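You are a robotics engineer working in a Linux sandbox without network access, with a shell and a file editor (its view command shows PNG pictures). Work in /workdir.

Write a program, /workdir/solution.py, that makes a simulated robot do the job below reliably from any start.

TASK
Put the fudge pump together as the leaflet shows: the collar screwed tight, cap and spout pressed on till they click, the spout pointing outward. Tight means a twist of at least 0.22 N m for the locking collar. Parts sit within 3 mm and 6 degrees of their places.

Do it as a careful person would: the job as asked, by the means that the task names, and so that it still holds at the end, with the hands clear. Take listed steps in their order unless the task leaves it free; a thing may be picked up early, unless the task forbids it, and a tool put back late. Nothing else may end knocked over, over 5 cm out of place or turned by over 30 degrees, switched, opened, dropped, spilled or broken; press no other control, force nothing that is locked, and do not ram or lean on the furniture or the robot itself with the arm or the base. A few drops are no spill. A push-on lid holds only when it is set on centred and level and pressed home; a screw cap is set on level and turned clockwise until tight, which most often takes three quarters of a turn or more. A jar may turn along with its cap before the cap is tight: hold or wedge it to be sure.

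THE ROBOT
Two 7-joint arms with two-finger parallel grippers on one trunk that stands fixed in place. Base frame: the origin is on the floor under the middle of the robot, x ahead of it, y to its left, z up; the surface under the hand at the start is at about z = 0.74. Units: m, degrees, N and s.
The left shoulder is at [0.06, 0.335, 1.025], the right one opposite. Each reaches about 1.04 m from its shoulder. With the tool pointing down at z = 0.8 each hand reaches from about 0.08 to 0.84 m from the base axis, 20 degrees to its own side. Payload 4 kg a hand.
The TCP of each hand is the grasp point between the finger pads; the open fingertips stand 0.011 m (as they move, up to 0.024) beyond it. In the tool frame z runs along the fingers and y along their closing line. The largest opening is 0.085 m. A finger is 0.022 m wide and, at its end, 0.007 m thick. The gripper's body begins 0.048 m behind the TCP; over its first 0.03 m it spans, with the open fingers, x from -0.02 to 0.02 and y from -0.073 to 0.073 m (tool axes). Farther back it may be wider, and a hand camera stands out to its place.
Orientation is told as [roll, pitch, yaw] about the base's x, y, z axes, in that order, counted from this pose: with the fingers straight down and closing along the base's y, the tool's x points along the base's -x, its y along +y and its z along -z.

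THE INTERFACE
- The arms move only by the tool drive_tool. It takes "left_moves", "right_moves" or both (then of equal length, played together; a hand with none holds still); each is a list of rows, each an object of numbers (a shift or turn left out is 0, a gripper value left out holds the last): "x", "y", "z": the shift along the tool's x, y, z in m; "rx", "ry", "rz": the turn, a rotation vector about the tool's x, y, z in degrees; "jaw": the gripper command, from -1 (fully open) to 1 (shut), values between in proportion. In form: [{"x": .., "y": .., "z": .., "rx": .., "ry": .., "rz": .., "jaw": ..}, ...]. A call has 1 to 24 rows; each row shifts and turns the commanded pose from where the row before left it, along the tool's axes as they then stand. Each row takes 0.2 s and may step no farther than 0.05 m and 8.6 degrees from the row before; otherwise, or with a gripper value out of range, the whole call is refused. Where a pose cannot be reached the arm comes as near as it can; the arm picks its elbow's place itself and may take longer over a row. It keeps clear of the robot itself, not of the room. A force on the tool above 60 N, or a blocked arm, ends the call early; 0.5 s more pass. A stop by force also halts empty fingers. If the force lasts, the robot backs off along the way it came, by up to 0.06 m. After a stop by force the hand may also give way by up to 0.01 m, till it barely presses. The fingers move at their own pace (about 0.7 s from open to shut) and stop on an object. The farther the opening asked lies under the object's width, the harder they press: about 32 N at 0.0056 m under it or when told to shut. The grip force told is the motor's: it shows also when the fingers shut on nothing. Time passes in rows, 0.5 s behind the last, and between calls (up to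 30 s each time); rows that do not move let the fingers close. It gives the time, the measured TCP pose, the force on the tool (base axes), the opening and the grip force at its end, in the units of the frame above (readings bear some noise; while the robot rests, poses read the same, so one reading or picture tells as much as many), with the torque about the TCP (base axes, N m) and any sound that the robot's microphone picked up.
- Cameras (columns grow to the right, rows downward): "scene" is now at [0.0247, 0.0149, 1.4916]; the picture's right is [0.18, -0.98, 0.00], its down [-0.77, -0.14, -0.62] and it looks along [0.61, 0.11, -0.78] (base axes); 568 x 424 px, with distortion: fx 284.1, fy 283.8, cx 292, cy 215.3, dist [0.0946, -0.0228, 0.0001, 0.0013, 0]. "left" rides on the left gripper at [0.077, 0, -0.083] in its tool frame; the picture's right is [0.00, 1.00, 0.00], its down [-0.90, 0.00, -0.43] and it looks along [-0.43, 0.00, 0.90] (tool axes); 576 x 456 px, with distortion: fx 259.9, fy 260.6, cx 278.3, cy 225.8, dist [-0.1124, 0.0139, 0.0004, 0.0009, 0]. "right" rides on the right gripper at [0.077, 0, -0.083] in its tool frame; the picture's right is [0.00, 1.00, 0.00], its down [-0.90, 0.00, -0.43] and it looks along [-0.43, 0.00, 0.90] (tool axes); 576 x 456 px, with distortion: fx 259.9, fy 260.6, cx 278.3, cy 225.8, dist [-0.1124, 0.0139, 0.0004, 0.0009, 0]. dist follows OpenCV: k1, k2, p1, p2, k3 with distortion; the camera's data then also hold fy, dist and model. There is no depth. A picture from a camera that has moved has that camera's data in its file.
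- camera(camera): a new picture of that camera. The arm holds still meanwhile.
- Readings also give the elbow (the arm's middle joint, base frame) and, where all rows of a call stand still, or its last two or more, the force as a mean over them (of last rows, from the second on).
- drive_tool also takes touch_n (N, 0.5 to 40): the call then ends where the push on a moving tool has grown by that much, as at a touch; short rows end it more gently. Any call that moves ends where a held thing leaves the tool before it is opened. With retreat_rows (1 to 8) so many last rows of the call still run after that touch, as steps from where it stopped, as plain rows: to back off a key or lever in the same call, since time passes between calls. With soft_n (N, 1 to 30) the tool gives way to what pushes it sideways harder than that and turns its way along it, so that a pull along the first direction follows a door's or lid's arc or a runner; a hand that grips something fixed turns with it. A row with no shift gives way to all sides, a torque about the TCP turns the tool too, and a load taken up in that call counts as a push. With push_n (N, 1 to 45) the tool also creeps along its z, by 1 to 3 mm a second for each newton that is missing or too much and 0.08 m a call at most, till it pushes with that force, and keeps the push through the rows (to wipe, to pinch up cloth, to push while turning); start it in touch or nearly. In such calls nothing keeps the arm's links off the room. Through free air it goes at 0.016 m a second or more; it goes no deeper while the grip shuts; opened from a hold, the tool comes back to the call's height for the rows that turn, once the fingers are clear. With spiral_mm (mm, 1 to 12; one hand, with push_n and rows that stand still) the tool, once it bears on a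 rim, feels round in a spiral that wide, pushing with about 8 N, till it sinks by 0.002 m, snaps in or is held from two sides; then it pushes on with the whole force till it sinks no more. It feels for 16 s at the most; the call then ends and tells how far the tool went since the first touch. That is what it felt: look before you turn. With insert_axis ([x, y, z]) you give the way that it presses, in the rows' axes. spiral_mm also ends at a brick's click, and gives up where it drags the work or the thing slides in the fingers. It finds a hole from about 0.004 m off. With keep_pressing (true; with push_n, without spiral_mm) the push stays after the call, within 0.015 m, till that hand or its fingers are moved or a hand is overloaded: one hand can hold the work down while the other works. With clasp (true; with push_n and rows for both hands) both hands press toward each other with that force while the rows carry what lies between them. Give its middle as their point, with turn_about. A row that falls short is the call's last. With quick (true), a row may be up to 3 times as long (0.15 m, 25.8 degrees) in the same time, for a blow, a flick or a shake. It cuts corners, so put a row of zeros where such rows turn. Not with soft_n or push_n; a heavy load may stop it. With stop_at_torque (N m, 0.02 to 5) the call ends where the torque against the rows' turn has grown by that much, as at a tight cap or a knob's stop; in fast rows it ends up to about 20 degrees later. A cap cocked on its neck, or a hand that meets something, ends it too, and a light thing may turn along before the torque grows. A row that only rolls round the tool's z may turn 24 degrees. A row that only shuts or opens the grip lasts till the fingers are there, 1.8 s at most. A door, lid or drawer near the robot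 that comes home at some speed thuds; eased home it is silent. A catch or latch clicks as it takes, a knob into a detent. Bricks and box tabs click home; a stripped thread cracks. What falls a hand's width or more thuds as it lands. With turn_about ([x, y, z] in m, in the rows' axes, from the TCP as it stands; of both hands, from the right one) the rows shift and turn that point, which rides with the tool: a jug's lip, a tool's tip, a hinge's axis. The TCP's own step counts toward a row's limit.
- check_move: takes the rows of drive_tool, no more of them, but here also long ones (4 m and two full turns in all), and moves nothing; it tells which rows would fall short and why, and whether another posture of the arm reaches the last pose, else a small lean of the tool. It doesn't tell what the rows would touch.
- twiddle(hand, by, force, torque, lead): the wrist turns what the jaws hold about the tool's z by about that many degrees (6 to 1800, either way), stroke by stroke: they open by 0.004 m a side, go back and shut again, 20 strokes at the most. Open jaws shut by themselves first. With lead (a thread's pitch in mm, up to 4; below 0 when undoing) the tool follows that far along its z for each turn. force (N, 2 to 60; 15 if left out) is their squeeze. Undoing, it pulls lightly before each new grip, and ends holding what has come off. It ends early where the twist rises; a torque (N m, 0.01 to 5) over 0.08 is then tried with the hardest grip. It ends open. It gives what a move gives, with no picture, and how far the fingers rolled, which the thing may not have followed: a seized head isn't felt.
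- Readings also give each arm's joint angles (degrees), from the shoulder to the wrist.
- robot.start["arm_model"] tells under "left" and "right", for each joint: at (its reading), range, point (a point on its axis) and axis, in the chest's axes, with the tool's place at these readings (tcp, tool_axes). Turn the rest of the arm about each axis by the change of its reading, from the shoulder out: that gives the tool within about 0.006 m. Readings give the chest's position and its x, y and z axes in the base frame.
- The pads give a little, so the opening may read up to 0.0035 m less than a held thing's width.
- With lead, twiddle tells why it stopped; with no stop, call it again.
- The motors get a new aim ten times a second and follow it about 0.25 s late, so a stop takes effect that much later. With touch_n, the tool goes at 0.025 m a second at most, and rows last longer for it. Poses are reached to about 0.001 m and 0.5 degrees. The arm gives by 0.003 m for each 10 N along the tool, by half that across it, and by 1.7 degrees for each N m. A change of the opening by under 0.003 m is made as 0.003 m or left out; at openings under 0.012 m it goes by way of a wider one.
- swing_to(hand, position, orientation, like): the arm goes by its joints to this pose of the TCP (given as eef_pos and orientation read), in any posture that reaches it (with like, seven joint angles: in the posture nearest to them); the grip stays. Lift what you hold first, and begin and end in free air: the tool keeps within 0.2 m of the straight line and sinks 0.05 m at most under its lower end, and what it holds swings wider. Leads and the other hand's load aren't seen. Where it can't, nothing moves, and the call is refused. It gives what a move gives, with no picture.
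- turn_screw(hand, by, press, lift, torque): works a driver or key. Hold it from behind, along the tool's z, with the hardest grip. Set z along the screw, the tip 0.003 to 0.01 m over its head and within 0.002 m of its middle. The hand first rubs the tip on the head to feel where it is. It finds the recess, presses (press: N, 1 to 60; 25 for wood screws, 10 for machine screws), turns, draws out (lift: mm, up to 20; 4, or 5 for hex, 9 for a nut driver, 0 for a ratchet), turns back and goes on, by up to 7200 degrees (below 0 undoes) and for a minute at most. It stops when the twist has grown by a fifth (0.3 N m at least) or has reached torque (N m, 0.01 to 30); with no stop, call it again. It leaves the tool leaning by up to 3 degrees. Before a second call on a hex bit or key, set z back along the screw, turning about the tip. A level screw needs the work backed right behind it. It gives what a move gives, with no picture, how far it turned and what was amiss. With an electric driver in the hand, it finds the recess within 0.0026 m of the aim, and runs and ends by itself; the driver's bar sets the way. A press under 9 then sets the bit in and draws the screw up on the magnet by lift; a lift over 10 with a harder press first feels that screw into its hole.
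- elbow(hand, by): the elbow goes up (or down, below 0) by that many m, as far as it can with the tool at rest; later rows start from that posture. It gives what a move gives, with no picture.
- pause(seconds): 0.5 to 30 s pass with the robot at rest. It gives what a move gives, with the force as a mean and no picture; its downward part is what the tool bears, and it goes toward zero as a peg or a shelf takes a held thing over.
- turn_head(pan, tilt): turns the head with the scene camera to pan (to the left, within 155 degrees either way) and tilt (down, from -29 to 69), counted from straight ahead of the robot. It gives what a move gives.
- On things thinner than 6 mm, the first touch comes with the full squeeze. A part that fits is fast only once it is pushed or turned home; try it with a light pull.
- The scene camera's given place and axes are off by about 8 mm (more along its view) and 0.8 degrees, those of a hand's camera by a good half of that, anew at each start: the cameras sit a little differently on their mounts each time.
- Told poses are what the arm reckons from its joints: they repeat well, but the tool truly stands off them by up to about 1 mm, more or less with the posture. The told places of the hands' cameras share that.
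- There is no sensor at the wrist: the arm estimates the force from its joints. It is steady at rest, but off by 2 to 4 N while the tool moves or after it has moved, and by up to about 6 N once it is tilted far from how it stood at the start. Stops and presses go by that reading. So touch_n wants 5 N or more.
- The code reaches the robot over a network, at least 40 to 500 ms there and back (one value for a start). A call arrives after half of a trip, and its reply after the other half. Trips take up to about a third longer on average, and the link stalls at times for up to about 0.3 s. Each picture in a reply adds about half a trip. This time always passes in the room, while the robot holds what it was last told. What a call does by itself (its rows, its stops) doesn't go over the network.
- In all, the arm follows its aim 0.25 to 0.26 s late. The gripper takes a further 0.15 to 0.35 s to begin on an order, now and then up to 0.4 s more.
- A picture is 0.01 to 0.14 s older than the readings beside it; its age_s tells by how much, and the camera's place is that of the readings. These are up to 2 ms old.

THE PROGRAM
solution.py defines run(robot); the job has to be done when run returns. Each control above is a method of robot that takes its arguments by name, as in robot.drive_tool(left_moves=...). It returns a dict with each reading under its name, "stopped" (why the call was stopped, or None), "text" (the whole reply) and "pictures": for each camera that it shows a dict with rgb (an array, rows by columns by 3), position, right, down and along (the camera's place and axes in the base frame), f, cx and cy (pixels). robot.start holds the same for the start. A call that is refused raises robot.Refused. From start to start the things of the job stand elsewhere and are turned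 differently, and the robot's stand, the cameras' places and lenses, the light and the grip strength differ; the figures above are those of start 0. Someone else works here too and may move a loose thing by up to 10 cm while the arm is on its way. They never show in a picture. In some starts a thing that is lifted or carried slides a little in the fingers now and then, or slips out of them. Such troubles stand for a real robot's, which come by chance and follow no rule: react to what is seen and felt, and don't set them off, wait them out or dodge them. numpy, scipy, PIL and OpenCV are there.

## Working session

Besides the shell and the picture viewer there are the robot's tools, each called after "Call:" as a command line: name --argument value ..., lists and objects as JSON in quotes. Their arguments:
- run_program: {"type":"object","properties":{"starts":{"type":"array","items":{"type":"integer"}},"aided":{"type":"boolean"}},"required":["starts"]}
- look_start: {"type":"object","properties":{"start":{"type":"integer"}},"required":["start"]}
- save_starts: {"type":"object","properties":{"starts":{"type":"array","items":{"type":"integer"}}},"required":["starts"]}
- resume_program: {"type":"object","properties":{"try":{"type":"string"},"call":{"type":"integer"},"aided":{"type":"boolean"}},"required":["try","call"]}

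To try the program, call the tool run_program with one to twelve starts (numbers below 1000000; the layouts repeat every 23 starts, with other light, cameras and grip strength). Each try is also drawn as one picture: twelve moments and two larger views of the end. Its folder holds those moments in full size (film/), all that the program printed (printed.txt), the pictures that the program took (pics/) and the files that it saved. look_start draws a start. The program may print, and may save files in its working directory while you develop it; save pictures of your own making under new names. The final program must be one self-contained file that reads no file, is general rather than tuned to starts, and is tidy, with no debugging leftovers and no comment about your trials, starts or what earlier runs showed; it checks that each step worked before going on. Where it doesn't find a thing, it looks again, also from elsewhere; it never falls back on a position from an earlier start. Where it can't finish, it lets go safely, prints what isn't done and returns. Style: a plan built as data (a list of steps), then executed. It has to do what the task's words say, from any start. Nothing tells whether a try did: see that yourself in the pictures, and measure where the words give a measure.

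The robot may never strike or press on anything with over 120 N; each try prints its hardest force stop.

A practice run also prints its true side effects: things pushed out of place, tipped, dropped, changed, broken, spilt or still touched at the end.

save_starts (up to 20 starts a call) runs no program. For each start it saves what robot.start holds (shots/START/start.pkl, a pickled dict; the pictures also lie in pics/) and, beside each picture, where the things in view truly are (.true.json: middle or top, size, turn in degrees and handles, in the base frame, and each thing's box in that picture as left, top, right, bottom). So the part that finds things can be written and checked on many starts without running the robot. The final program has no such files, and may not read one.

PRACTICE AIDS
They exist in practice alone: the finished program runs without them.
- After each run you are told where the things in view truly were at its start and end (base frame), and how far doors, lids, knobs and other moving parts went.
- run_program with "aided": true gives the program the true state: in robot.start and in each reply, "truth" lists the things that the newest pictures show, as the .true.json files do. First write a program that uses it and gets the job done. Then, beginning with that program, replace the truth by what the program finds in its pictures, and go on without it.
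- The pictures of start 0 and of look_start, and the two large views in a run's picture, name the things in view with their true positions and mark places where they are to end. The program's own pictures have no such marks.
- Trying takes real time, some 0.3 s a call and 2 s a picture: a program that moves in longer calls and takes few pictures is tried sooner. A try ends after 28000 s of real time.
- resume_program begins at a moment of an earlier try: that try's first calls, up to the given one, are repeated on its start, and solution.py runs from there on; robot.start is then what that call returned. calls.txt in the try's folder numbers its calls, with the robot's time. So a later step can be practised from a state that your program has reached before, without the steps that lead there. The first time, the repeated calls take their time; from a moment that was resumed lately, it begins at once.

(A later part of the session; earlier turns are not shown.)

```bash
cd /workdir && cat src/20_vision* src/25_search*
```

```text
# ---------------------------------------------------------------- seeing

MOUNT = frame(np.array([[0, 1, 0], [-0.9032, 0, -0.4293], [-0.4293, 0, 0.9032]]).T, (0.077, 0, -0.083))
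FINGER_EDGES = MM * np.array([
    [7.55, -42.6, 11, -4.62, -42.6, 11], [-11, -42.6, 5.07, -11, -42.6, -25.08],
    [11.58, -42.64, 10.46, 0.35, -42.47, 10.9], [17.32, -33.28, -62.64, 17.35, -38.42, -56.61],
    [12.36, -71.61, -53.29, 12.14, -73.03, -44.11], [10.51, -7.97, -48.69, 10.71, -2.62, -50.2],
    [7.08, -55.78, -22.16, 6.87, -55.89, -10.24], [7.54, -67.7, -34.19, 7.46, -62.29, -32.24],
    [-11.23, -61.23, -42.13, -11.84, -60.15, -53.25]]).reshape(-1, 2, 3)


def blurred(image, sigma):
    return cv2.GaussianBlur(image, (0, 0), sigma)


def gradients(image):
    return [cv2.Sobel(image, -1, *order, scale=1 / 8) for order in ((1, 0), (0, 1))]


def grown(mask, by):
    return cv2.dilate(mask.astype(np.uint8), cv2.getStructuringElement(cv2.MORPH_ELLIPSE, (2 * by + 1,) * 2)) > 0


def sampled(image, pixels):
    """Bilinear samples of an image at complex pixel places (a two-dimensional array)."""
    return cv2.remap(image, pixels.real.astype("f"), pixels.imag.astype("f"), cv2.INTER_LINEAR)


class Lens:
    """Projection from a camera's frame to pixels, as complex numbers: column + row * j."""

    def __init__(self, picture):
        self.focus = (picture["f"], picture.get("fy", picture["f"]))
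        self.centre = complex(picture["cx"], picture["cy"])
        self.distortion = [float(k) for k in picture.get("dist", [0] * 5)]

    def pixels(self, points):
        k1, k2, p1, p2, k3 = self.distortion
        depth = np.maximum(points[..., 2], 0.005)
        x, y = np.clip(points[..., 0] / depth, -3, 3), np.clip(points[..., 1] / depth, -3, 3)
        r2 = x * x + y * y
        scale = 1 + r2 * (k1 + r2 * (k2 + r2 * k3)) + 2 * (p1 * y + p2 * x)
        return self.focus[0] * (x * scale + p2 * r2) + 1j * self.focus[1] * (y * scale + p1 * r2) + self.centre

    def edges(self, points, tangents):
        """Pixels of edge samples, and the edges' unit normals there."""
        pixels = self.pixels(points)
        along = self.pixels(points + 1e-4 * tangents) - pixels
        return pixels, -1j * along / (np.abs(along) + 1e-12)

    def slopes(self, points, normals, pivot):
        """How far edge samples move along their normals as the thing shifts and turns about pivot."""
        pixels = self.pixels(points)
        slope = np.stack([((self.pixels(points + 1e-5 * axis) - pixels) / (normals + 1e-12)).real / 1e-5
                          for axis in (X, Y, Z)], 1)
        return slope, np.cross(points - pivot, slope)


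def calibrated_mount(pictures):
    """The camera's pose in the tool frame, from the outline of the open fingers in its pictures."""
    lens = Lens(pictures[0])
    grey = np.median([picture["rgb"].mean(2) for picture in pictures], 0).astype("f")
    ends = np.r_[FINGER_EDGES, FINGER_EDGES[:, ::-1] * (1, -1, 1)]
    points = np.linspace(ends[:, 0], ends[:, 1], 10, axis=1).reshape(-1, 3)
    tangents = np.repeat(unit(ends[:, 1] - ends[:, 0]), 10, 0)
    offsets = np.array(list(product(range(-12, 13), range(-12, 13), range(-15, 16, 3)))) * MM
    pixels, normals = lens.edges(carry(inverse(MOUNT), points[1::3]) + offsets[:, None], tangents[1::3] @ MOUNT[:3, :3])
    soft = blurred(np.log(grey + 10), 2)
    contrast = np.tanh(sampled(soft, pixels + 4 * normals) - sampled(soft, pixels - 4 * normals)).mean(1)
    seen, grey = shift(offsets[np.argmax(contrast)]) @ inverse(MOUNT), blurred(grey, 0.7)
    drift = np.zeros(6)
    for reach in (8, 6, 4, 3, 2.5, 2.5):
        local = carry(seen, points)
        pixels, normals = lens.edges(local, tangents @ seen[:3, :3].T)
        steps = np.arange(-reach, reach + 0.1, 0.25)
        rise = np.subtract(*[sampled(grey, pixels[:, None] + normals[:, None] * (steps + d)) for d in (0.75, -0.75)])
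        peak, top = rise.argmax(1), rise.max(1)
        mass = np.maximum(rise - 0.6 * top[:, None], 0) * (np.abs(steps - steps[peak, None]) < 1.6)
        good = (top > 12) & (np.abs(steps[peak]) < reach) & (pixels.real > 3) & (pixels.imag < len(grey) - 4)
        step = robust_step(np.hstack(lens.slopes(local, normals, np.zeros(3))), mass @ steps / (mass.sum(1) + 1e-9),
                           good / 0.4 ** 2, reach / 8, np.repeat([0.006, 0.006], 3), drift)
        seen, drift = frame(turn(step[3:], np.degrees(1)), step[:3]) @ seen, drift + step
    return inverse(seen)


def robust_step(slopes, misses, weights, scale, sigmas, drift):
    """The pose change that best closes the misses, with outliers played down and a prior on the total drift."""
    step, prior = np.zeros(6), np.diag(1 / np.square(sigmas))
    for slack in (4, 2, 1, 1, 1):
        weighted = slopes.T * (weights / (1 + ((misses - slopes @ step) / (scale * slack)) ** 2))
        step = np.linalg.solve(weighted @ slopes + prior, weighted @ misses - prior @ drift)
    return step


class View:
    """One picture of a hand camera, with its place and its edge maps. Maps are kept as 16-bit fixed-point numbers."""
    COLOURS = ("teal", "yellow", "plain", "dark")
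    LEVEL, ONE = 64, 8192

    def __init__(self, picture, tool, mount, opening):
        self.lens, self.tool, self.pose = Lens(picture), tool, tool @ mount
        image = blurred(picture["rgb"].astype("f"), 0.7)
        dx, dy = gradients(image)
        xx, yy, xy = (blurred((a * b).mean(2), 0.7) for a, b in ((dx, dx), (dy, dy), (dx, dy)))
        self.faint = max(3.0, 2.5 * float(np.sqrt(np.median(xx + yy))))
        self.image = np.int16(self.LEVEL * image)
        self.grain = np.int16(self.ONE * np.dstack([xx - yy, 2 * xy]) / (xx + yy + self.faint ** 2)[..., None])
        red, green, blue = np.moveaxis(image, 2, 0)
        teal = (red < 0.7 * green) & (blue > 0.7 * green)
        yellow = (blue < 0.5 * green) & (red > 0.9 * green) & (red > 70)
        light = image.max(2) > max(95, 0.62 * np.percentile(image.max(2), 65))
        masks = [teal, yellow, ~teal & ~yellow, ~grown(light, 2)]
        self.flags = np.packbits(np.dstack(masks + list(map(grown, masks, (2, 2, 2, 5)))), 2, "little")[..., 0]
        self.hand = self.covered([carry(tool, piece) for piece in hand_pieces(opening)], 4)
        self.hand[[0, 1, -2, -1]] = self.hand[:, [0, 1, -2, -1]] = True
        self.free, self.maps = ~self.hand, {}

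    def coloured(self, colour, nearly=False):
        """The free pixels that have a colour, or that lie next to it."""
        return self.free & (self.flags & 1 << self.COLOURS.index(colour) + 4 * nearly > 0)

    def covered(self, hulls, margin):
        mask = np.zeros_like(self.flags)
        for hull in hulls:
            local = carry(inverse(self.pose), hull)
            pixels = self.lens.pixels(local[3 * local[:, 2] > np.abs(local[:, :2]).max(1)])
            if len(pixels) > 2:
                cv2.fillConvexPoly(mask, cv2.convexHull(np.int32(np.round(np.c_[pixels.real, pixels.imag]))), 1)
        return grown(mask, margin)

    def exclude(self, things):
        """From now on, pay no heed to what these things cover."""
        hulls = [carry(thing.pose, hull) for thing in things for hull in thing.shape.hulls]
        self.free, self.maps = ~self.hand & ~self.covered(hulls, 2), {}
        return self

    def at(self, image, pixels):
        rows, columns = image.shape[:2]
        return image[np.clip(pixels.imag + 0.5, 0, rows - 1).astype(int),
                     np.clip(pixels.real + 0.5, 0, columns - 1).astype(int)]

    def shows(self, points):
        """The share of the points that the picture has a free view of."""
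        local = carry(inverse(self.pose), points)
        return float(np.mean(self.at(self.free, self.lens.pixels(local)) & (local[:, 2] > 0.05)))

    def sparkle(self):
        """How strongly edges of all directions meet at each pixel, as they do on small shiny things."""
        green = self.image[..., 1] / np.float32(self.LEVEL)
        dx, dy = (slope / (green + 20) * self.coloured("plain") for slope in gradients(green))
        xx, yy, xy = (blurred(a * b, 3) for a, b in ((dx, dx), (dy, dy), (dx, dy)))
        least = np.maximum(xx + yy - np.hypot(xx - yy, 2 * xy), 0)
        return least / (least + 0.04 ** 2)

    def evidence(self, colour, blur):
        """Per pixel: edge direction (two channels), presence of such a thing, and whether the pixel counts."""
        if colour not in self.maps:
            hint = np.int16(self.ONE * (self.sparkle() if colour == "plain" else self.coloured(colour)))
            self.maps = {colour: np.dstack([self.grain * self.coloured(colour, True)[..., None], hint])}
        if blur not in self.maps:
            soft = np.dstack([blurred(self.maps[colour], blur), np.full(self.free.shape, self.ONE, np.int16)])
            self.maps = {colour: self.maps[colour], blur: soft * self.free[..., None]}
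        return self.maps[blur]

    def probe(self, shape, pose, reach):
        """Slopes, misses and weights of a shape's edges against the nearest edges in the picture."""
        relative = inverse(self.pose) @ pose
        points, tangents = shape.outline(inverse(relative)[:3, 3])
        points = carry(relative, points)
        pixels, normals = self.lens.edges(points, tangents @ relative[:3, :3].T)
        free = self.at(self.free, pixels)
        if not free.any():
            return np.zeros((0, 3)), np.zeros((0, 3)), np.zeros(0), np.zeros(0)
        points, pixels, normals = points[free], pixels[free], normals[free]
        steps = np.arange(-reach - 1.5, reach + 1.6, 0.5)
        left, mid, right = (sampled(self.image, pixels[:, None] + normals[:, None] * (steps + aside)) / self.LEVEL
                            for aside in (-1j, 0, 1j))
        profile, steps = (left + 2 * mid + right) / 4, steps[3:-3]
        across, along = (np.sqrt((change ** 2).mean(2)) / 2
                         for change in (profile[:, 4:] - profile[:, :-4], (right - left)[:, 3:-3]))
        before, here, after = across[:, :-2], across[:, 1:-1], across[:, 2:]
        usable = self.at(self.coloured(shape.colour, True), pixels[:, None] + normals[:, None] * steps)
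        peaks = (here > before) & (here >= after) & (here > 1.5 * along) & usable
        best = np.argmax(peaks * np.sqrt(here) * np.exp(-(steps / reach) ** 2), 1)
        before, here, after, found = (a[np.arange(len(best)), best] for a in (before, here, after, peaks))
        misses = steps[best] + 0.25 * np.clip((after - before) / (2 * here - before - after + 1e-6), -1, 1)
        slopes = self.lens.slopes(points, normals, np.zeros(3))[0] @ self.pose[:3, :3].T
        return slopes, carry(self.pose, points), misses, found * here ** 2 / (here ** 2 + self.faint ** 2)


def likeness(shape, poses, views, blur, count=128):
    """How well a shape's outline matches the pictures, for many poses at once: 0 by chance, 1 at best."""
    total, seen = np.zeros(len(poses)), np.zeros(len(poses))
    middle = shape.edges[:, :3].mean(0, keepdims=True)
    middles, size = carry(poses, middle)[:, 0], np.linalg.norm(shape.edges[:, :3] - middle, axis=1).max()
    for view in views:
        evidence = view.evidence(shape.colour, blur)
        x, y, depth = carry(inverse(view.pose), middles).T
        inside = np.flatnonzero((np.abs(x) < 1.4 * depth + size) & (np.abs(y) < 1.1 * depth + size))
        for chunk in np.array_split(inside, len(inside) // 2000 + 1) if len(inside) else ():
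            relative = (inverse(view.pose) @ poses[chunk]).astype("f")
            samples = shape.sketch(-(relative[:, None, :3, 3] @ relative[:, :3, :3])[:, 0], count)
            points = carry(relative, samples[..., :3])
            tangents = samples[..., 3:] @ np.swapaxes(relative[:, :3, :3], 1, 2)
            u, v = (tangents[..., k] * points[..., 2] - points[..., k] * tangents[..., 2] for k in (0, 1))
            found = sampled(evidence, view.lens.pixels(points)) / np.float32(view.ONE)
            match = (found[..., 0] * (v * v - u * u) - found[..., 1] * 2 * u * v) / (u * u + v * v + 1e-12)
            total[chunk] += (match + shape.sparkle * found[..., 2]).mean(1)
            seen[chunk] += found[..., 3].mean(1)
    return total / (seen + 0.25 * len(views) ** 0.5)


def refined(shape, pose, views, sigmas, pivot, axes=np.eye(3)):
    """The pose that lays a shape's edges on those in the pictures; sigmas (mm, degrees) say how far it may go."""
    sigmas, drift = np.r_[np.multiply(sigmas[:3], MM), np.radians(sigmas[3:])], np.zeros(6)
    axes = np.kron(np.eye(2), axes)
    for reach in (4, 3, 2, 2, 1.5):
        slopes, points, misses, weights = map(np.concatenate, zip(*[view.probe(shape, pose, reach) for view in views]))
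        slopes = np.c_[slopes, np.cross(points - carry(pose, pivot[None]), slopes)] @ axes
        step = robust_step(slopes, misses, weights / 2, reach / 3, sigmas, drift)
        pose, drift = nudged(pose, axes @ step, pivot), drift + step
    return pose


# ---------------------------------------------------------------- finding things

FLAT_SIGMAS = (2, 2, 0.3, 0.01, 0.01, 2)    # how well the pose of an upright thing is known, in mm and degrees


@dataclass(eq=False)
class Handle:
    """A round stretch by which a part can be held; in mm and degrees."""
    width: float
    span: tuple              # its lower and upper end
    lows: tuple              # heights to try for the pads' lowest corner
    lean: float = None       # the lean of the hand that suits the pump best; none: only for moving the part aside
    rests: tuple = (0,)      # tilts of the stretch at which the part can be set down, the best first
    bearings: tuple = ()     # the sides from which to take it, the best first; none: from any side
    foot: tuple = (0, 0, 0)  # where its heights count from, in the part's frame
    pitch: float = 0         # how far it is turned from the part's z toward its x

    @property
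    def pose(self):
        return frame(turn(Y, self.pitch), np.multiply(self.foot, MM))

    @property
    def middle(self):
        return carry(self.pose, np.mean(self.span) * MM * Z[None])[0]

    def fits(self, opening):
        return abs(opening - self.width * MM) < 4 * MM

    def levers(self, points):
        """How far points of the part lie beside this stretch."""
        return np.linalg.norm(carry(inverse(self.pose), points)[:, :2], axis=1)

    def squared(self, held):
        """The part's pose in the tool frame once the pads have centred this stretch between them."""
        axis, middle = (held @ self.pose)[:3, 2], carry(held, self.middle[None])[0]
        rotation = aligned(axis, unit(axis * (1, 0, 1))) @ held[:3, :3]
        return frame(rotation, middle * (1, 0, 1) - rotation @ self.middle)


@dataclass
class Goal:
    """Poses that will do for a part, their costs, and from how far above it comes down."""
    poses: np.ndarray
    costs: np.ndarray
    rise: float


@dataclass(frozen=True)
class Seat:
    """Where a part goes, in the frame of the pump's body; in mm and degrees."""
    x: float
    home: float              # height of its foot in the finished pump
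    mouths: tuple            # heights at which it has to be threaded in or on
    let_go: float = None     # height at which the hand leaves it, if not at home
    drops: bool = False      # it falls from there, into the body
    click: float = 0         # force that presses it home as it is set on, in N
    sure: float = 0.3        # the likeness from which it counts as seen there
    play: float = 3          # how high over home it may be seen
    feel: bool = True        # it may be rubbed round on a rim to find its way
    yaws: tuple = tuple(range(0, 360, 15))
    yaw_cost: float = 0

    @property
    def end(self):
        return self.home if self.let_go is None else self.let_go

    @property
    def snag(self):
        """A part that stops this far short, in m, bears on a rim."""
        return np.clip((self.mouths[-1] - self.end) / 2, 3.5, 8) * MM

    def local(self, height, yaw=0):
        return shift(np.array([self.x, 0, height]) * MM) @ spin(yaw)


@dataclass(eq=False)
class Thing:
    """A thing on the table: how to search for it, how to hold it, and where it was last seen."""
    name: str
    shape: Shape
    anchor: tuple            # its most telling point, in mm
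    tilts: tuple = ()        # how it may lie besides upright, as turns about its x
    rolls: int = 1           # headings to try about its own z
    grid: float = 3.0        # search step in mm
    facing: float = 180      # how far its x may point from straight ahead
    sure: float = 0.22       # the likeness from which it counts as seen
    handles: tuple = ()
    seat: Seat = None
    round: bool = True       # turning it about its z changes nothing that matters
    flips: bool = False      # either end may be up
    gripped: Shape = None    # how it looks between the fingers, if not as on the table
    pose: np.ndarray = None
    clicked: bool = False
    vain: tuple = ()         # places where it seemed to be, but was not to be had

    @property
    def pivot(self):
        return np.multiply(self.anchor, MM)

    @property
    def place(self):
        return carry(self.pose, self.pivot[None])[0]

    def forget(self):
        self.vain, self.pose = (*self.vain, self.place), None

    def rests(self):
        """Poses in which it may rest with its anchor over the origin."""
        rolled = turn(Z, np.arange(self.rolls) * 360 / self.rolls)
        rotations = list(rolled)
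        for angle in self.tilts:
            if 0 < angle < 20:
                rotations += [turn(turn(Z, way) @ X, angle) @ roll for way in range(0, 360, 60) for roll in rolled]
            else:
                ways = max(self.rolls, int(np.ptp(self.shape.skin[:, 2]) / MM / 3) + 4)
                rotations += list(turn(Z, np.arange(ways) * 360 / ways) @ turn(X, angle))
        rotations = np.array([rotation for rotation in rotations if abs(heading(rotation[:, 0])) <= self.facing])
        places = -rotations @ self.pivot
        places[:, 2] = -(rotations @ self.shape.skin.T)[:, 2].min(1)
        return frame(rotations, places)


def presence(thing, points, views):
    """How much the pictures hint at such a thing around points, in the fainter views that show them."""
    levels = np.full((len(views), len(points)), np.nan)
    for level, view in zip(levels, views):
        pixels = view.lens.pixels(carry(inverse(view.pose), points))
        found = view.at(view.evidence(thing.shape.colour, thing.grid ** 2 / 2), pixels)
        level[:] = np.where(found[:, 3] > 0, found[:, 2] / view.ONE, np.nan)
    levels, counts = np.sort(levels, 0), np.isfinite(levels).sum(0)
    return np.where(counts >= min(2, len(views)), levels[np.maximum(counts - 1, 0) // 3, np.arange(len(points))], 0)


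def distinct(poses, scores, pivot, count, apart):
    """The best poses, no two of them alike."""
    order = np.argsort(-scores)[:4000]
    marks = carry(poses[order], np.array([pivot, pivot + 0.02 * Z])).reshape(len(order), -1)
    chosen, left = [], np.ones(len(order), bool)
    while left.any() and len(chosen) < count:
        chosen.append(np.argmax(left))
        left &= np.linalg.norm(marks - marks[chosen[-1]], axis=1) > apart
    return poses[order[chosen]]


def climbed(shape, poses, views, sigmas, blurs, pivot, axes=np.eye(3), stiffness=0.0):
    """Each pose moved uphill in likeness by ever finer random steps, and its likeness there."""
    random, drift = np.random.default_rng(0), np.zeros((len(poses), 1, 6))
    scales = np.r_[np.multiply(sigmas[:3], MM), np.radians(sigmas[3:])][:, None] * np.kron(np.eye(2), axes.T)
    for size, blur in zip(np.geomspace(1, 0.15, len(blurs)), blurs):
        steps = random.normal(size=(40, 6)) * size
        trials = drift + np.r_[steps, -steps]
        scores = likeness(shape, nudged(poses[:, None], trials @ scales, pivot).reshape(-1, 4, 4), views, blur, 64)
        losses = stiffness * (trials ** 2).sum(2) - scores.reshape(len(poses), -1)
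        drift = np.take_along_axis(trials, np.argsort(losses, 1)[:, :8, None], 1).mean(1, keepdims=True)
    poses = nudged(poses, drift[:, 0] @ scales, pivot)
    return poses, likeness(shape, poses, views, blurs[-1])


def searched(thing, views, area, floor):
    """Likely poses of a thing resting in the area (low and high corner), and their likeness."""
    places = np.stack(np.meshgrid(*[np.arange(a, b, thing.grid * MM) for a, b in zip(*area)]), -1).reshape(-1, 2)
    places, rests = np.c_[places, floor(places)], thing.rests()
    heights = carry(rests, thing.pivot[None])[:, 0, 2].round(2)
    shape, pivot, blur = thing.shape, thing.pivot, 0.7 * thing.grid

    def best_of(poses):
        return distinct(poses, likeness(shape, poses, views, blur, 32), pivot, 12, 3 * thing.grid * MM)

    poses = []
    for height in np.unique(heights):
        hints, these = presence(thing, places + height * Z, views), rests[heights == height]
        seeds = np.argsort(-hints)[:min(6000, 120000 // len(these), (hints > 0.01).sum())]
        if len(seeds):
            poses.append(best_of((shift(places[seeds])[:, None] @ these).reshape(-1, 4, 4)))
    if not poses:
        return np.zeros((0, 4, 4)), np.zeros(0)
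    poses = best_of(np.concatenate(poses))
    swing = min(2 * np.degrees(thing.grid * MM / np.linalg.norm(shape.skin - pivot, axis=1).max()), 12)
    step, tipping, blurs = 0.8 * thing.grid, swing * bool(thing.tilts), np.repeat([blur, blur, 1.4, 1.0], 3)
    flat, flat_scores = climbed(shape, poses, views, (step, step, 0, 0, 0, swing), blurs, pivot)
    free, free_scores = climbed(shape, poses, views, (step, step, step, tipping, tipping, swing), blurs, pivot)
    lowest = carry(free, shape.skin)[..., 2].min(1)
    afloat = np.maximum(TABLE - 2 * MM - lowest, 0) + np.maximum(lowest - floor(free[:, :2, 3]) - 1.5 * BOARD, 0)
    square = np.where(tilt(flat).round() % 90 == 0, 1.1, 1)
    return np.r_[flat, free], np.r_[flat_scores * square, free_scores - 20 * afloat]


def unspun(old, new, pivot):
    """The pose nearest to the old one that has the new one's axis and place."""
    rotation = aligned(old[:3, 2], new[:3, 2]) @ old[:3, :3]
    return frame(rotation, carry(new, pivot[None])[0] - rotation @ pivot)


class Scene:
    """What stands where."""
    AREA = np.array([(0.33, -0.55), (0.92, 0.62)])

    def __init__(self, things):
        self.named = {thing.name: thing for thing in things}
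        self.pump = self.named["body"]
        self.things = list(things)

    def known(self, skip=()):
        return [thing for thing in self.things if thing.pose is not None and thing not in skip]

    def floor(self, places, skip=()):
        """Height of the table, of a board, or of the pump's foot or cover at places."""
        heights = np.full(len(places), TABLE)
        for thing, level in product(self.known(skip), (TABLE + BOARD, TABLE + 103 * MM)):
            if thing.shape.colour == "teal" or thing is self.pump:
                under = carry(inverse(thing.pose), np.c_[places, np.full(len(places), level - 1.5 * MM)])
                inside = thing.shape.distance(under) < 0
                heights[inside] = np.maximum(heights[inside], level)
        return heights

    def clearance(self, spheres, skip=()):
        """The least gap between each set of spheres and the table, the trunk or a thing; exact up to 30 mm."""
        centres, radii = spheres.reshape(-1, 4)[:, :3], spheres.reshape(-1, 4)[:, 3]
        gaps = np.minimum(centres[:, 2] - TABLE, np.hypot(centres[:, 0], centres[:, 1]) - 0.16) - radii
        for thing in self.known(skip):
            skin, near = carry(thing.pose, thing.shape.skin), np.arange(len(gaps))
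            for k in (2, 1, 0):
                beyond = np.abs(centres[near, k] - (skin[:, k].min() + skin[:, k].max()) / 2) - np.ptp(skin[:, k]) / 2
                near = near[beyond < radii[near] + 0.03]
            distances = thing.shape.distance(carry(inverse(thing.pose), centres[near]))
            gaps[near] = np.minimum(gaps[near], distances - radii[near])
        return gaps.reshape(spheres.shape[:-1]).min(-1)

    def room(self, tools, spheres, skip=()):
        """The clearance of spheres that ride with the tool, at each of its poses."""
        chunks = np.array_split(tools.reshape(-1, 4, 4), tools.size // 6400 + 1)
        gaps = [self.clearance(placed(chunk, spheres), skip) for chunk in chunks]
        return np.concatenate(gaps).reshape(tools.shape[:-2])

    def only(self, thing, views):
        """The views, with all other things but the boards masked."""
        others = [other for other in self.known([thing]) if other.shape.colour != "teal"]
        return [view.exclude(others) for view in views]

    def overlap(self, thing, pose):
        """How deep a thing would cut into another at that pose."""
        skin = carry(pose, thing.shape.skin)
        return max([-other.shape.distance(carry(inverse(other.pose), skin)).min() for other in self.known([thing])
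                    if other.shape.colour != "teal"] + [0])

    def find(self, thing, views, nearby=False):
        """Searches the table, or only around the thing's last place; tells whether it was found."""
        areas = thing.place[:2] + np.multiply.outer((0.02, 0.14), [(-1, -1), (1, 1)]) if nearby else [self.AREA]
        masked, floor = self.only(thing, views), lambda places: self.floor(places, [thing])
        poses, scores = map(np.concatenate, zip(*[searched(thing, masked, area, floor) for area in areas]))
        scores = scores - [60 * max(self.overlap(thing, pose) - 1.5 * MM, 0) for pose in poses]
        poses, scores = poses[scores >= thing.sure], scores[scores >= thing.sure]
        if len(poses):
            for place in thing.vain:
                scores -= 0.15 * (np.linalg.norm(carry(poses, thing.pivot[None])[:, 0] - place, axis=1) < 0.015)
            thing.pose = poses[scores.argmax()]
            self.refit(thing, views)
        return bool(len(poses))

    def refit(self, thing, views):
        """Corrects a thing's pose by a few millimetres at most."""
        sigmas = FLAT_SIGMAS if tilt(thing.pose) < 0.3 else (2, 2, 1.5, 3, 3, 3)
        thing.pose = refined(thing.shape, thing.pose, self.only(thing, views), sigmas, thing.pivot)

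    def gone(self, thing, views):
        """Whether the views show the thing's place, and not the thing."""
        views = [view for view in self.only(thing, views) if view.shows(carry(thing.pose, thing.shape.skin)) > 0.7]
        return bool(views) and likeness(thing.shape, thing.pose[None], views, 2.5)[0] < 0.4 * thing.sure

    def update(self, views, skip=()):
        """Follows whatever has been moved; tells whether anything was."""
        places = {thing: thing.place for thing in self.known(skip) if self.gone(thing, views)}
        for thing in places:
            self.find(thing, views, nearby=True)
        return any(np.linalg.norm(thing.place - place) > 6 * MM for thing, place in places.items())
```

```bash
cd /workdir && cat src/30_arm* src/40_planning*
```

```text
# ---------------------------------------------------------------- the arms

SLACK = 12 * MM       # how much wider than a handle the fingers open
STANDOFF = 45 * MM    # how far the hand stands back before and after a grasp
SAG = 0.3             # how far a held part may swing down between the pads, in radians


class Setback(Exception):
    """Something did not go as it should; the step may be tried again."""


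class Refusal(Setback):
    """The robot would not make a move."""


def backed(tool, by):
    return tool @ shift(-by * Z)


def raised(pose, by):
    return shift(by * Z) @ pose


def row(by, twist):
    return dict(zip(("x", "y", "z", "rx", "ry", "rz"), map(float, (*by, *twist))))


class Arm:
    """One arm: its readings, its kinematics and its plain motions."""
    DOWN = np.diag([-1.0, 1, -1])
    SWIVELS = (0, 35, -35)
    MARGINS = np.array([10, 6, 10, 5, 10, 3, 10])

    def __init__(self, robot, side):
        self.robot, self.side, self.reply = robot, side, robot.start
        model = robot.start["arm_model"][side]
        chest = frame(np.array(robot.start["chest axes"]).T, robot.start["chest position"])
        self.at = np.array(model["at"])
        self.low, self.high = np.array(model["range"]).T + np.outer((1, -1), self.MARGINS)
        self.low[5] = 5
        self.points, self.axes = carry(chest, np.array(model["point"])), unit(model["axis"] @ chest[:3, :3].T)
        self.tool = chest @ frame(np.array(model["tool_axes"]).T, model["tcp"])
        self.shoulder = self.points[1]
        self.mount, self.parked, self.shut, self.sounds = MOUNT, False, False, ""
        self.load, self.handle, self.held, self.misses = None, None, None, 0

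    def read(self, name):
        return np.array(self.reply[f"{self.side}_{name}"], float)

    @property
    def pose(self):
        axes = Rotation.from_euler("xyz", self.read("orientation"), degrees=True).as_matrix() @ self.DOWN
        return frame(axes, self.read("eef_pos"))

    @property
    def joints(self):
        return self.read("joint angles")

    @property
    def opening(self):
        return float(self.read("gripper_width"))

    def forward(self, joints):
        """Tool poses, joint places and joint axes for rows of joint angles."""
        rotation, offset = np.tile(np.eye(3), (len(joints), 1, 1)), np.zeros((len(joints), 3))
        points, axes = [], []
        for point, axis, angle in zip(self.points, self.axes, (joints - self.at).T):
            points.append(rotation @ point + offset)
            axes.append(rotation @ axis)
            rotation = rotation @ turn(axis, angle)
            offset = points[-1] - rotation @ point
        return frame(rotation, offset) @ self.tool, np.stack(points, 1), np.stack(axes, 1)

    def solve(self, tools, swivel):
        """Elbow-up joint angles for tool poses at a given roll of the upper arm, and how awkward they are."""
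        joints = np.tile([0.0, 45, swivel, 65, 0, 65, 0], (len(tools), 1))
        joints[:, 0] = heading(tools[:, :3, 3] - 0.31 * tools[:, :3, 2] - self.shoulder) * self.axes[0, 2]
        busy, reached = np.arange(len(tools)), np.zeros(len(tools), bool)
        for _ in range(25):
            now, points, axes = self.forward(joints[busy])
            twist = Rotation.from_matrix(tools[busy, :3, :3] @ np.swapaxes(now[:, :3, :3], 1, 2)).as_rotvec()
            error = np.c_[tools[busy, :3, 3] - now[:, :3, 3], 0.25 * twist]
            slopes = np.concatenate([np.cross(axes, now[:, None, :3, 3] - points), 0.25 * axes], 2)
            slopes[:, 2] = 0
            step = np.linalg.solve(slopes @ np.swapaxes(slopes, 1, 2) + 2e-4 * np.eye(7), slopes @ error[..., None])
            step = np.degrees(step[..., 0] / np.maximum(np.abs(step).max(1), 1))
            joints[busy] = wrapped(joints[busy] + step)
            joints[:, 1::2] = np.clip(joints[:, 1::2], self.low[1::2], self.high[1::2])
            reached[busy] = np.linalg.norm(error, axis=1) < 0.3 * MM
            busy = busy[~reached[busy]]
            if not len(busy):
                break
        room = np.minimum(joints - self.low, self.high - joints)
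        cost = (np.maximum(1 - room / 22, 0) ** 2).sum(1) * 2 + abs(swivel) / 100
        return joints, np.where(reached & (room >= 0).all(1), cost, np.inf)

    def forearm(self, joints):
        """Spheres (centre and radius) that cover the forearm."""
        points = self.forward(joints)[1]
        centres = np.linspace(points[:, 3], points[:, 5], 5, axis=1)
        return np.concatenate([centres, np.full(centres.shape[:2] + (1,), 0.06)], 2)

    def bulk(self):
        """Spheres that cover the hand and what it holds, however that may sag, in the tool frame."""
        spheres = hand_spheres(self.opening)
        if self.load:
            skin = self.load.shape.skin
            spheres = np.r_[spheres, np.c_[carry(self.held, skin), 2 * MM + SAG * self.handle.levers(skin)]]
        return spheres

    def call(self, control, **arguments):
        """Runs a control; gives the reason why it stopped early, if it did."""
        try:
            self.reply = getattr(self.robot, control)(**arguments)
        except self.robot.Refused as refusal:
            raise Refusal(f"{control} was refused: {refusal}")
        self.sounds += str(self.reply.get("heard") or "")
        return self.reply["stopped"]

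    def rest(self):
        self.call("pause", seconds=0.5)

    def drive(self, rows, **options):
        self.parked = False
        for first in range(0, len(rows), 24):
            stop = self.call("drive_tool", **{f"{self.side}_moves": rows[first:first + 24]}, **options)
            if stop:
                return stop

    def glide(self, goal, step=0.02, **options):
        """A straight move to a tool pose, then a rest."""
        change = inverse(self.pose) @ goal
        twist = Rotation.from_matrix(change[:3, :3]).as_rotvec(degrees=True)
        count = int(max(np.linalg.norm(change[:3, 3]) / step, np.linalg.norm(twist) / 6)) + 1
        shifts = change[:3, 3] / count @ turn(twist, np.arange(count) / count)
        stop = self.drive([row(by, twist / count) for by in shifts], **options)
        self.rest()
        return stop

    def miss(self, goal):
        return float(np.linalg.norm(self.pose[:3, 3] - goal[:3, 3]))

    def reach(self, goal, within=0.6 * MM, **options):
        """A straight move through free air, corrected by the readings."""
        for _ in range(4):
            if self.glide(goal, **options):
                raise Setback("the hand was stopped on its way")
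            if self.miss(goal) < within:
                return
        if self.miss(goal) > within + 3 * MM:
            raise Setback("the arm fell short")

    def swing(self, joints, goal=None, halvings=4):
        """A move by the joints. A long one is made in halves, and so is one that the robot refuses."""
        self.parked = False
        if np.abs(joints - self.joints)[:6].max() < 45 or not halvings:
            tool = self.forward(joints[None])[0][0] if goal is None else goal
            angles = Rotation.from_matrix(tool[:3, :3] @ self.DOWN).as_euler("xyz", degrees=True)
            try:
                if self.call("swing_to", hand=self.side, position=tool[:3, 3].tolist(), orientation=angles.tolist(),
                             like=joints.tolist()):
                    raise Setback("the arm was stopped on its way")
                return
            except Refusal:
                if not halvings:
                    raise
        self.swing((self.joints + joints) / 2, None, halvings - 1)
        self.swing(joints, goal, halvings - 1)

    def jaw(self, opening):
        self.shut = opening == 0
        self.drive([{"jaw": float(np.clip(1 - 2 * opening / OPEN, -1, 1))}])
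        self.rest()

    def open_wide(self):
        if self.opening < OPEN - 2 * MM:
            self.jaw(OPEN)

    def check_load(self):
        if not self.handle.fits(self.opening):
            raise Setback(f"the {self.load.name} has slipped out of the fingers")

    def above(self, tool):
        return self.pose[2, 3] - tool[2, 3]

    def heard_click(self):
        return "snap" in self.sounds or "click" in self.sounds

    def picture(self):
        self.rest()
        return self.robot.camera(camera=self.side)["pictures"][self.side]

    def look(self):
        return View(self.picture(), self.pose, self.mount, self.opening)

    def upthrust(self):
        return self.read("contact_force")[2]

    def torque(self):
        return self.read("moment")[2]

    def orbit(self, centre, angle, **options):
        """Turns the tool about the vertical through a point."""
        count = int(abs(angle) / 5.2) + 1
        change = inverse(self.pose) @ shift(centre) @ spin(angle / count) @ shift(-centre) @ self.pose
        twist = Rotation.from_matrix(change[:3, :3]).as_rotvec(degrees=True)
        return self.drive([row(change[:3, 3], twist)] * count, **options)

    def feel(self):
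        """Feels round for a hole under what the hand holds, and lets it sink."""
        self.drive([{}, {}], push_n=8, spiral_mm=3, insert_axis=(-self.pose[2, :3]).tolist())
        self.rest()

    def press(self, force):
        """Goes straight down till the hand bears so much more."""
        self.glide(raised(self.pose, -force * 1.1 * MM), 1.5 * MM, touch_n=force)

    def ease(self, idle):
        """Takes the push off, till the hand bears no more than it did in free air or begins to rise."""
        for _ in range(6):
            excess, before = self.upthrust() - idle, self.pose
            if excess < 3:
                break
            self.glide(raised(before, excess / 1.8 * MM))
            if excess < 6 and self.above(before) > 0.5 * MM:
                break

    def release(self, idle):
        """Lets the load go where it rests, and draws the hand back."""
        self.ease(idle)
        self.load.pose = self.pose @ self.held
        self.jaw(self.handle.width * MM + SLACK)
        self.load = None
        self.glide(backed(self.pose, STANDOFF), 0.01)
# ---------------------------------------------------------------- choosing poses and ways

HOVER = 12 * MM       # how high over a mouth a part arrives, even if it sags
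CRUISE = 0.88         # nothing that stands loose on the table is this high
LEANS = (0, 12, 24, 35, 45, 60, 75, 82, 90, *range(105, 346, 15))


@dataclass
class Choice:
    """One way to do something with an arm."""
    cost: float = np.inf
    arm: Arm = None
    swivel: float = 0
    tool: np.ndarray = None
    index: int = 0


def cheapest(choices):
    return min(choices, key=lambda choice: choice.cost, default=Choice())


def holds(handle):
    """Tool poses that hold a handle from bearing 0, with their costs."""
    tip, axis = fingertip(handle.width * MM), np.outer(np.linspace(*handle.span, 16), Z) * MM
    lean, low, back = np.array(list(product(LEANS, handle.lows, (0, 4, 7, -3))), float).T
    height = low + 11 * (np.abs(np.cos(np.radians(lean))) + np.abs(np.sin(np.radians(lean))))
    tools = backed(frame(leaning(0, lean), np.c_[-back, 0 * back, height] * MM), tip - 11 * MM)
    x, _, z = np.moveaxis(carry(inverse(tools), axis), 2, 0)
    purchase = np.clip(np.min([11 * MM - np.abs(x), tip - z, z - tip + 37 * MM], 0), 0, 5 * MM).sum(1)
    purchase /= purchase.max()
    unhandy = 4 if handle.lean is None else np.abs(wrapped(lean - handle.lean)) / 12
    costs = np.minimum(unhandy, 4) + np.abs(back) / 5 + 3 * (1 - purchase)
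    return tools[purchase > 0.3], costs[purchase > 0.3]


def stood_back(tools):
    """Poses from which the camera sees what lies under the held part."""
    return shift(-0.045 * (tools[..., :3, 0] + tools[..., :3, 2]) * (1, 1, 0)) @ tools


class Planner:
    def __init__(self, scene, arms):
        self.scene, self.arms = scene, arms
        self.random, self.whim = np.random.default_rng(0), 0.0

    def whims(self, count):
        """Random costs, so that a step that is tried again is tried differently."""
        return self.whim * self.random.random(count)

    def crowding(self, tools, opening, skip=()):
        """The cost of coming to tool poses with the fingers so far open: infinite if the hand would touch."""
        hand = hand_spheres(opening)
        costs = np.where(self.scene.room(tools, hand, skip) >= 0, 0, np.inf)
        free = tools[costs == 0]
        way = self.scene.room(np.array([backed(free, by) for by in (0.008, 0.02, 0.032, STANDOFF + 0.005)]), hand, skip)
        astray = self.scene.room(shift(3 * MM * np.array([X, -X, Y, -Y]))[:, None] @ free, hand, skip)
        costs[costs == 0] = np.where(way.min(0) >= 0, np.maximum(-astray.min(0), 0) / MM * 1.5, np.inf)
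        return costs + self.whims(len(tools))

    def options(self, arms, stations, costs, skip=()):
        """For each arm and each tool pose of the first station, the best way through all stations."""
        usable, choices = np.flatnonzero(np.isfinite(costs)), []
        for arm in arms if len(usable) else ():
            totals = []
            for swivel in arm.SWIVELS:
                joints, awkward = map(np.array, zip(*[arm.solve(station[usable], swivel) for station in stations]))
                smooth = np.abs(np.diff(joints, axis=0)).max(axis=(0, 2), initial=0) < 90
                gaps = np.min([self.scene.clearance(arm.forearm(way), skip) for way in joints], 0)
                total = costs[usable] + awkward.max(0) + 40 * np.maximum(0.07 - gaps, 0)
                totals.append(np.where(smooth & (gaps > 0.022), total, np.inf))
            choices += [Choice(total.min(), arm, arm.SWIVELS[total.argmin()], stations[0][k], k)
                        for k, total in zip(usable, np.transpose(totals)) if np.isfinite(total.min())]
        return choices

    def seat_goal(self, part, handle, _):
        seat = part.seat
        rise = (seat.mouths[0] - seat.end) * MM + HOVER + SAG * handle.levers(part.shape.skin).max()
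        return Goal(self.scene.pump.pose @ seat.local(seat.end, seat.yaws), seat.yaw_cost * np.abs(seat.yaws), rise)

    def table_goal(self, part, handle, held):
        """Ways to rest a held part on free places of the table."""
        axis = (held @ handle.pose)[:3, 2]
        lean = np.degrees(np.arctan2(axis[0], -axis[2]))
        leans = [(wrapped(lean + side * rest), 2 * rank) for rank, rest in enumerate(handle.rests) for side in (1, -1)]
        lean, unsteady = min(leans, key=lambda option: option[1] + 10 * (not -50 < option[0] < 60))
        poses = frame(leaning(np.arange(0, 360, 30), lean)) @ held
        skins = carry(poses, part.shape.skin)
        middles = (skins.min(1) + skins.max(1)) / 2
        middles[:, 2] = skins[..., 2].min(1)
        radius = np.linalg.norm((skins[0] - middles[0])[:, :2], axis=1).max()
        places = np.array(list(product(np.arange(0.39 + radius, 0.7, 0.02), np.arange(-0.4, 0.5, 0.02), [TABLE])))
        spokes = turn(Z, np.arange(0, 360, 15)) @ X
        costs = 5 * np.linalg.norm(places[:, :2] - (0.5, self.scene.pump.pose[1, 3]), axis=1)
        for reach, height, cost in ((radius / 3, 0.012, 50), (radius, 0.012, 50), (radius + 0.02, 0.012, 2),
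                                    (radius + 0.05, 0.06, 2), (radius + 0.07, 0.11, 2)):
            ring = places[:, None] + reach * spokes + height * Z
            costs += cost * (self.scene.clearance(np.dstack([ring, np.full(ring.shape[:2], 0.011)]), [part]) < 0)
        best = np.argsort(costs + self.whims(len(costs)))[:3]
        poses = shift(places[best, None] - middles) @ poses
        return Goal(poses.reshape(-1, 4, 4), np.repeat(costs[best], len(middles)) + unsteady, 0.04)

    def placing(self, arm, part, handle, held, goal):
        """The best of a goal's poses for a part that sits so in the hand."""
        tools = goal.poses @ inverse(held)
        costs = goal.costs + self.crowding(tools, handle.width * MM + SLACK, [part])
        over = raised(tools, goal.rise)
        return cheapest(self.options([arm], [backed(tools, STANDOFF), tools, over, stood_back(over)], costs, [part]))

    def grasps(self, part, handles):
        """Ways to take a part, the best first: choice, handle, the part's pose, and a mark that like grasps share."""
        poses, grasps = [part.pose], []
        if part.flips and tilt(part.pose) > 45:
            poses.append(part.pose @ frame(turn(X, 180), part.shape.skin[:, 2].max() * Z))
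        for pose, handle in product(poses, handles):
            forms, costs = holds(handle)
            stretch = pose @ handle.pose
            bearings = np.array(handle.bearings or heading(stretch[2, :3]) + np.arange(0, 360, 15))
            tools = (stretch @ spin(bearings) @ forms[:, None]).reshape(-1, 4, 4)
            costs = np.add.outer(costs, 0.4 * bool(handle.bearings) * np.arange(len(bearings))).ravel()
            steep = np.flatnonzero(tools[:, 2, 2] < -0.55)
            tools, kinds = tools[steep], steep // len(bearings) if part.round else steep
            costs = costs[steep] + self.crowding(tools, handle.width * MM + SLACK) + 2 * np.abs(tools[:, 2, 1])
            grasps += [(choice, handle, pose, (choice.arm, handle, kinds[choice.index]))
                       for choice in self.options(self.arms, [tools, backed(tools, STANDOFF)], costs)]
        return sorted(grasps, key=lambda grasp: grasp[0].cost)

    def picking(self, part, aside=False):
        """The best grasp from which a part can be brought to its seat, or else aside to a free place."""
        handles = [handle for handle in part.handles if aside or handle.lean is not None]
        best, least, tried = None, np.inf, set()
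        for choice, handle, pose, kind in self.grasps(part, handles):
            if choice.cost >= least or len(tried) > (20 if best else 150):
                break
            if kind not in tried:
                tried.add(kind)
                held = inverse(choice.tool) @ pose
                goal = (self.table_goal if aside else self.seat_goal)(part, handle, held)
                total = choice.cost + self.placing(choice.arm, part, handle, held, goal).cost
                if total < least:
                    best, least = (choice, handle, pose), total
        return best

    def viewpoints(self, point, skip, count, straight=False):
        """Places well apart, or straight above a point, from which one hand's camera sees it."""
        arm = min(self.arms, key=lambda arm: np.linalg.norm(arm.shoulder - point) + 0.04 * arm.parked)
        bearing = heading(point - arm.shoulder)
        offsets = ((0,), (0,)) if straight else ((-0.13, -0.06, 0, 0.04), (-0.07, 0, 0.07))
        lean, ahead, aside, height = np.array(list(product((15, 35, 55), *offsets, (0.995, 1.03, 1.07, 1.11)))).T
        eyes = np.c_[ahead, aside, height] @ turn(Z, bearing).T + point * (1, 1, 0)
        tools = frame(leaning(bearing, lean), eyes) @ shift(-MOUNT[:3, 3])
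        sight = carry(inverse(tools @ MOUNT), point[None])[:, 0]
        rays = np.linspace(point + 0.02 * unit(eyes - point), eyes, 30, axis=1)
        blocked = self.scene.clearance(np.dstack([rays, np.full(rays.shape[:2], 0.008)]), skip) < 0
        costs = 15 * (height - 0.995) + (lean - 15) / 30 + 3 * blocked + self.whims(len(tools))
        costs[(sight[:, 1] / sight[:, 2] < -0.3) | (sight[:, 1] / sight[:, 2] > 0.4)] += 4
        costs[self.scene.room(tools, hand_spheres(OPEN)) < 0.02] = np.inf
        choices, chosen = self.options([arm], [tools], costs), []
        while choices and len(chosen) < count:
            chosen.append(min(choices, key=lambda choice: choice.cost + sum(
                40 * max(0.13 - np.linalg.norm(eyes[choice.index] - eyes[other.index]), 0) for other in chosen)))
        return chosen

    def gaps(self, arm, way):
        """Clearance and lowest point of the arm and its load at rows of joint angles."""
        hand = placed(arm.forward(way)[0], arm.bulk())
        return (self.scene.clearance(np.concatenate([hand, arm.forearm(way)], 1), [arm.load]),
                (hand[..., 2] - hand[..., 3]).min(1))

    def route(self, arm, goal, swivel):
        """Joint angles to pass on the way to a tool pose: up, across, and down."""
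        joints, cost = arm.solve(goal[None], swivel)
        if not np.isfinite(cost[0]):
            raise Setback("that place is out of reach")
        ends, tools = np.array([arm.joints, joints[0]]), np.array([arm.pose, goal])
        end_gaps, lowest = self.gaps(arm, ends)
        inward = unit((arm.shoulder - tools[:, :3, 3]) * (1, 1, 0))
        best, most = None, 0
        levels, pulls = CRUISE + np.arange(0, 0.17, 0.03), (0, 0.06, 0.12, 0.2)
        for level, *pull in sorted(product(levels, pulls, pulls), key=sum):
            moves = np.outer(np.maximum(level - lowest, 0), Z) + np.c_[pull] * inward
            vias = np.array([arm.solve(via[None], end[2])[0][0] for via, end in zip(shift(moves) @ tools, ends)])
            vias = np.clip(ends + wrapped(vias - ends), arm.low, arm.high)
            across = np.linspace(*vias, int(np.abs(vias[1] - vias[0]).max() / 4) + 3)
            gaps, heights = self.gaps(arm, np.r_[np.linspace(ends, vias, 10).reshape(-1, 7), across])
            safe = min((gaps[:20].reshape(-1, 2) - np.minimum(end_gaps - 2 * MM, 5 * MM)).min() * 8 + 5 * MM,
                       gaps[20:].min(), heights[20:].min() - CRUISE + 0.03)
            if safe > most:
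                best, most = [*vias, ends[1]], safe
            if safe >= 0.018:
                break
        if best is None:
            raise Setback("there is no free way")
        return best
```

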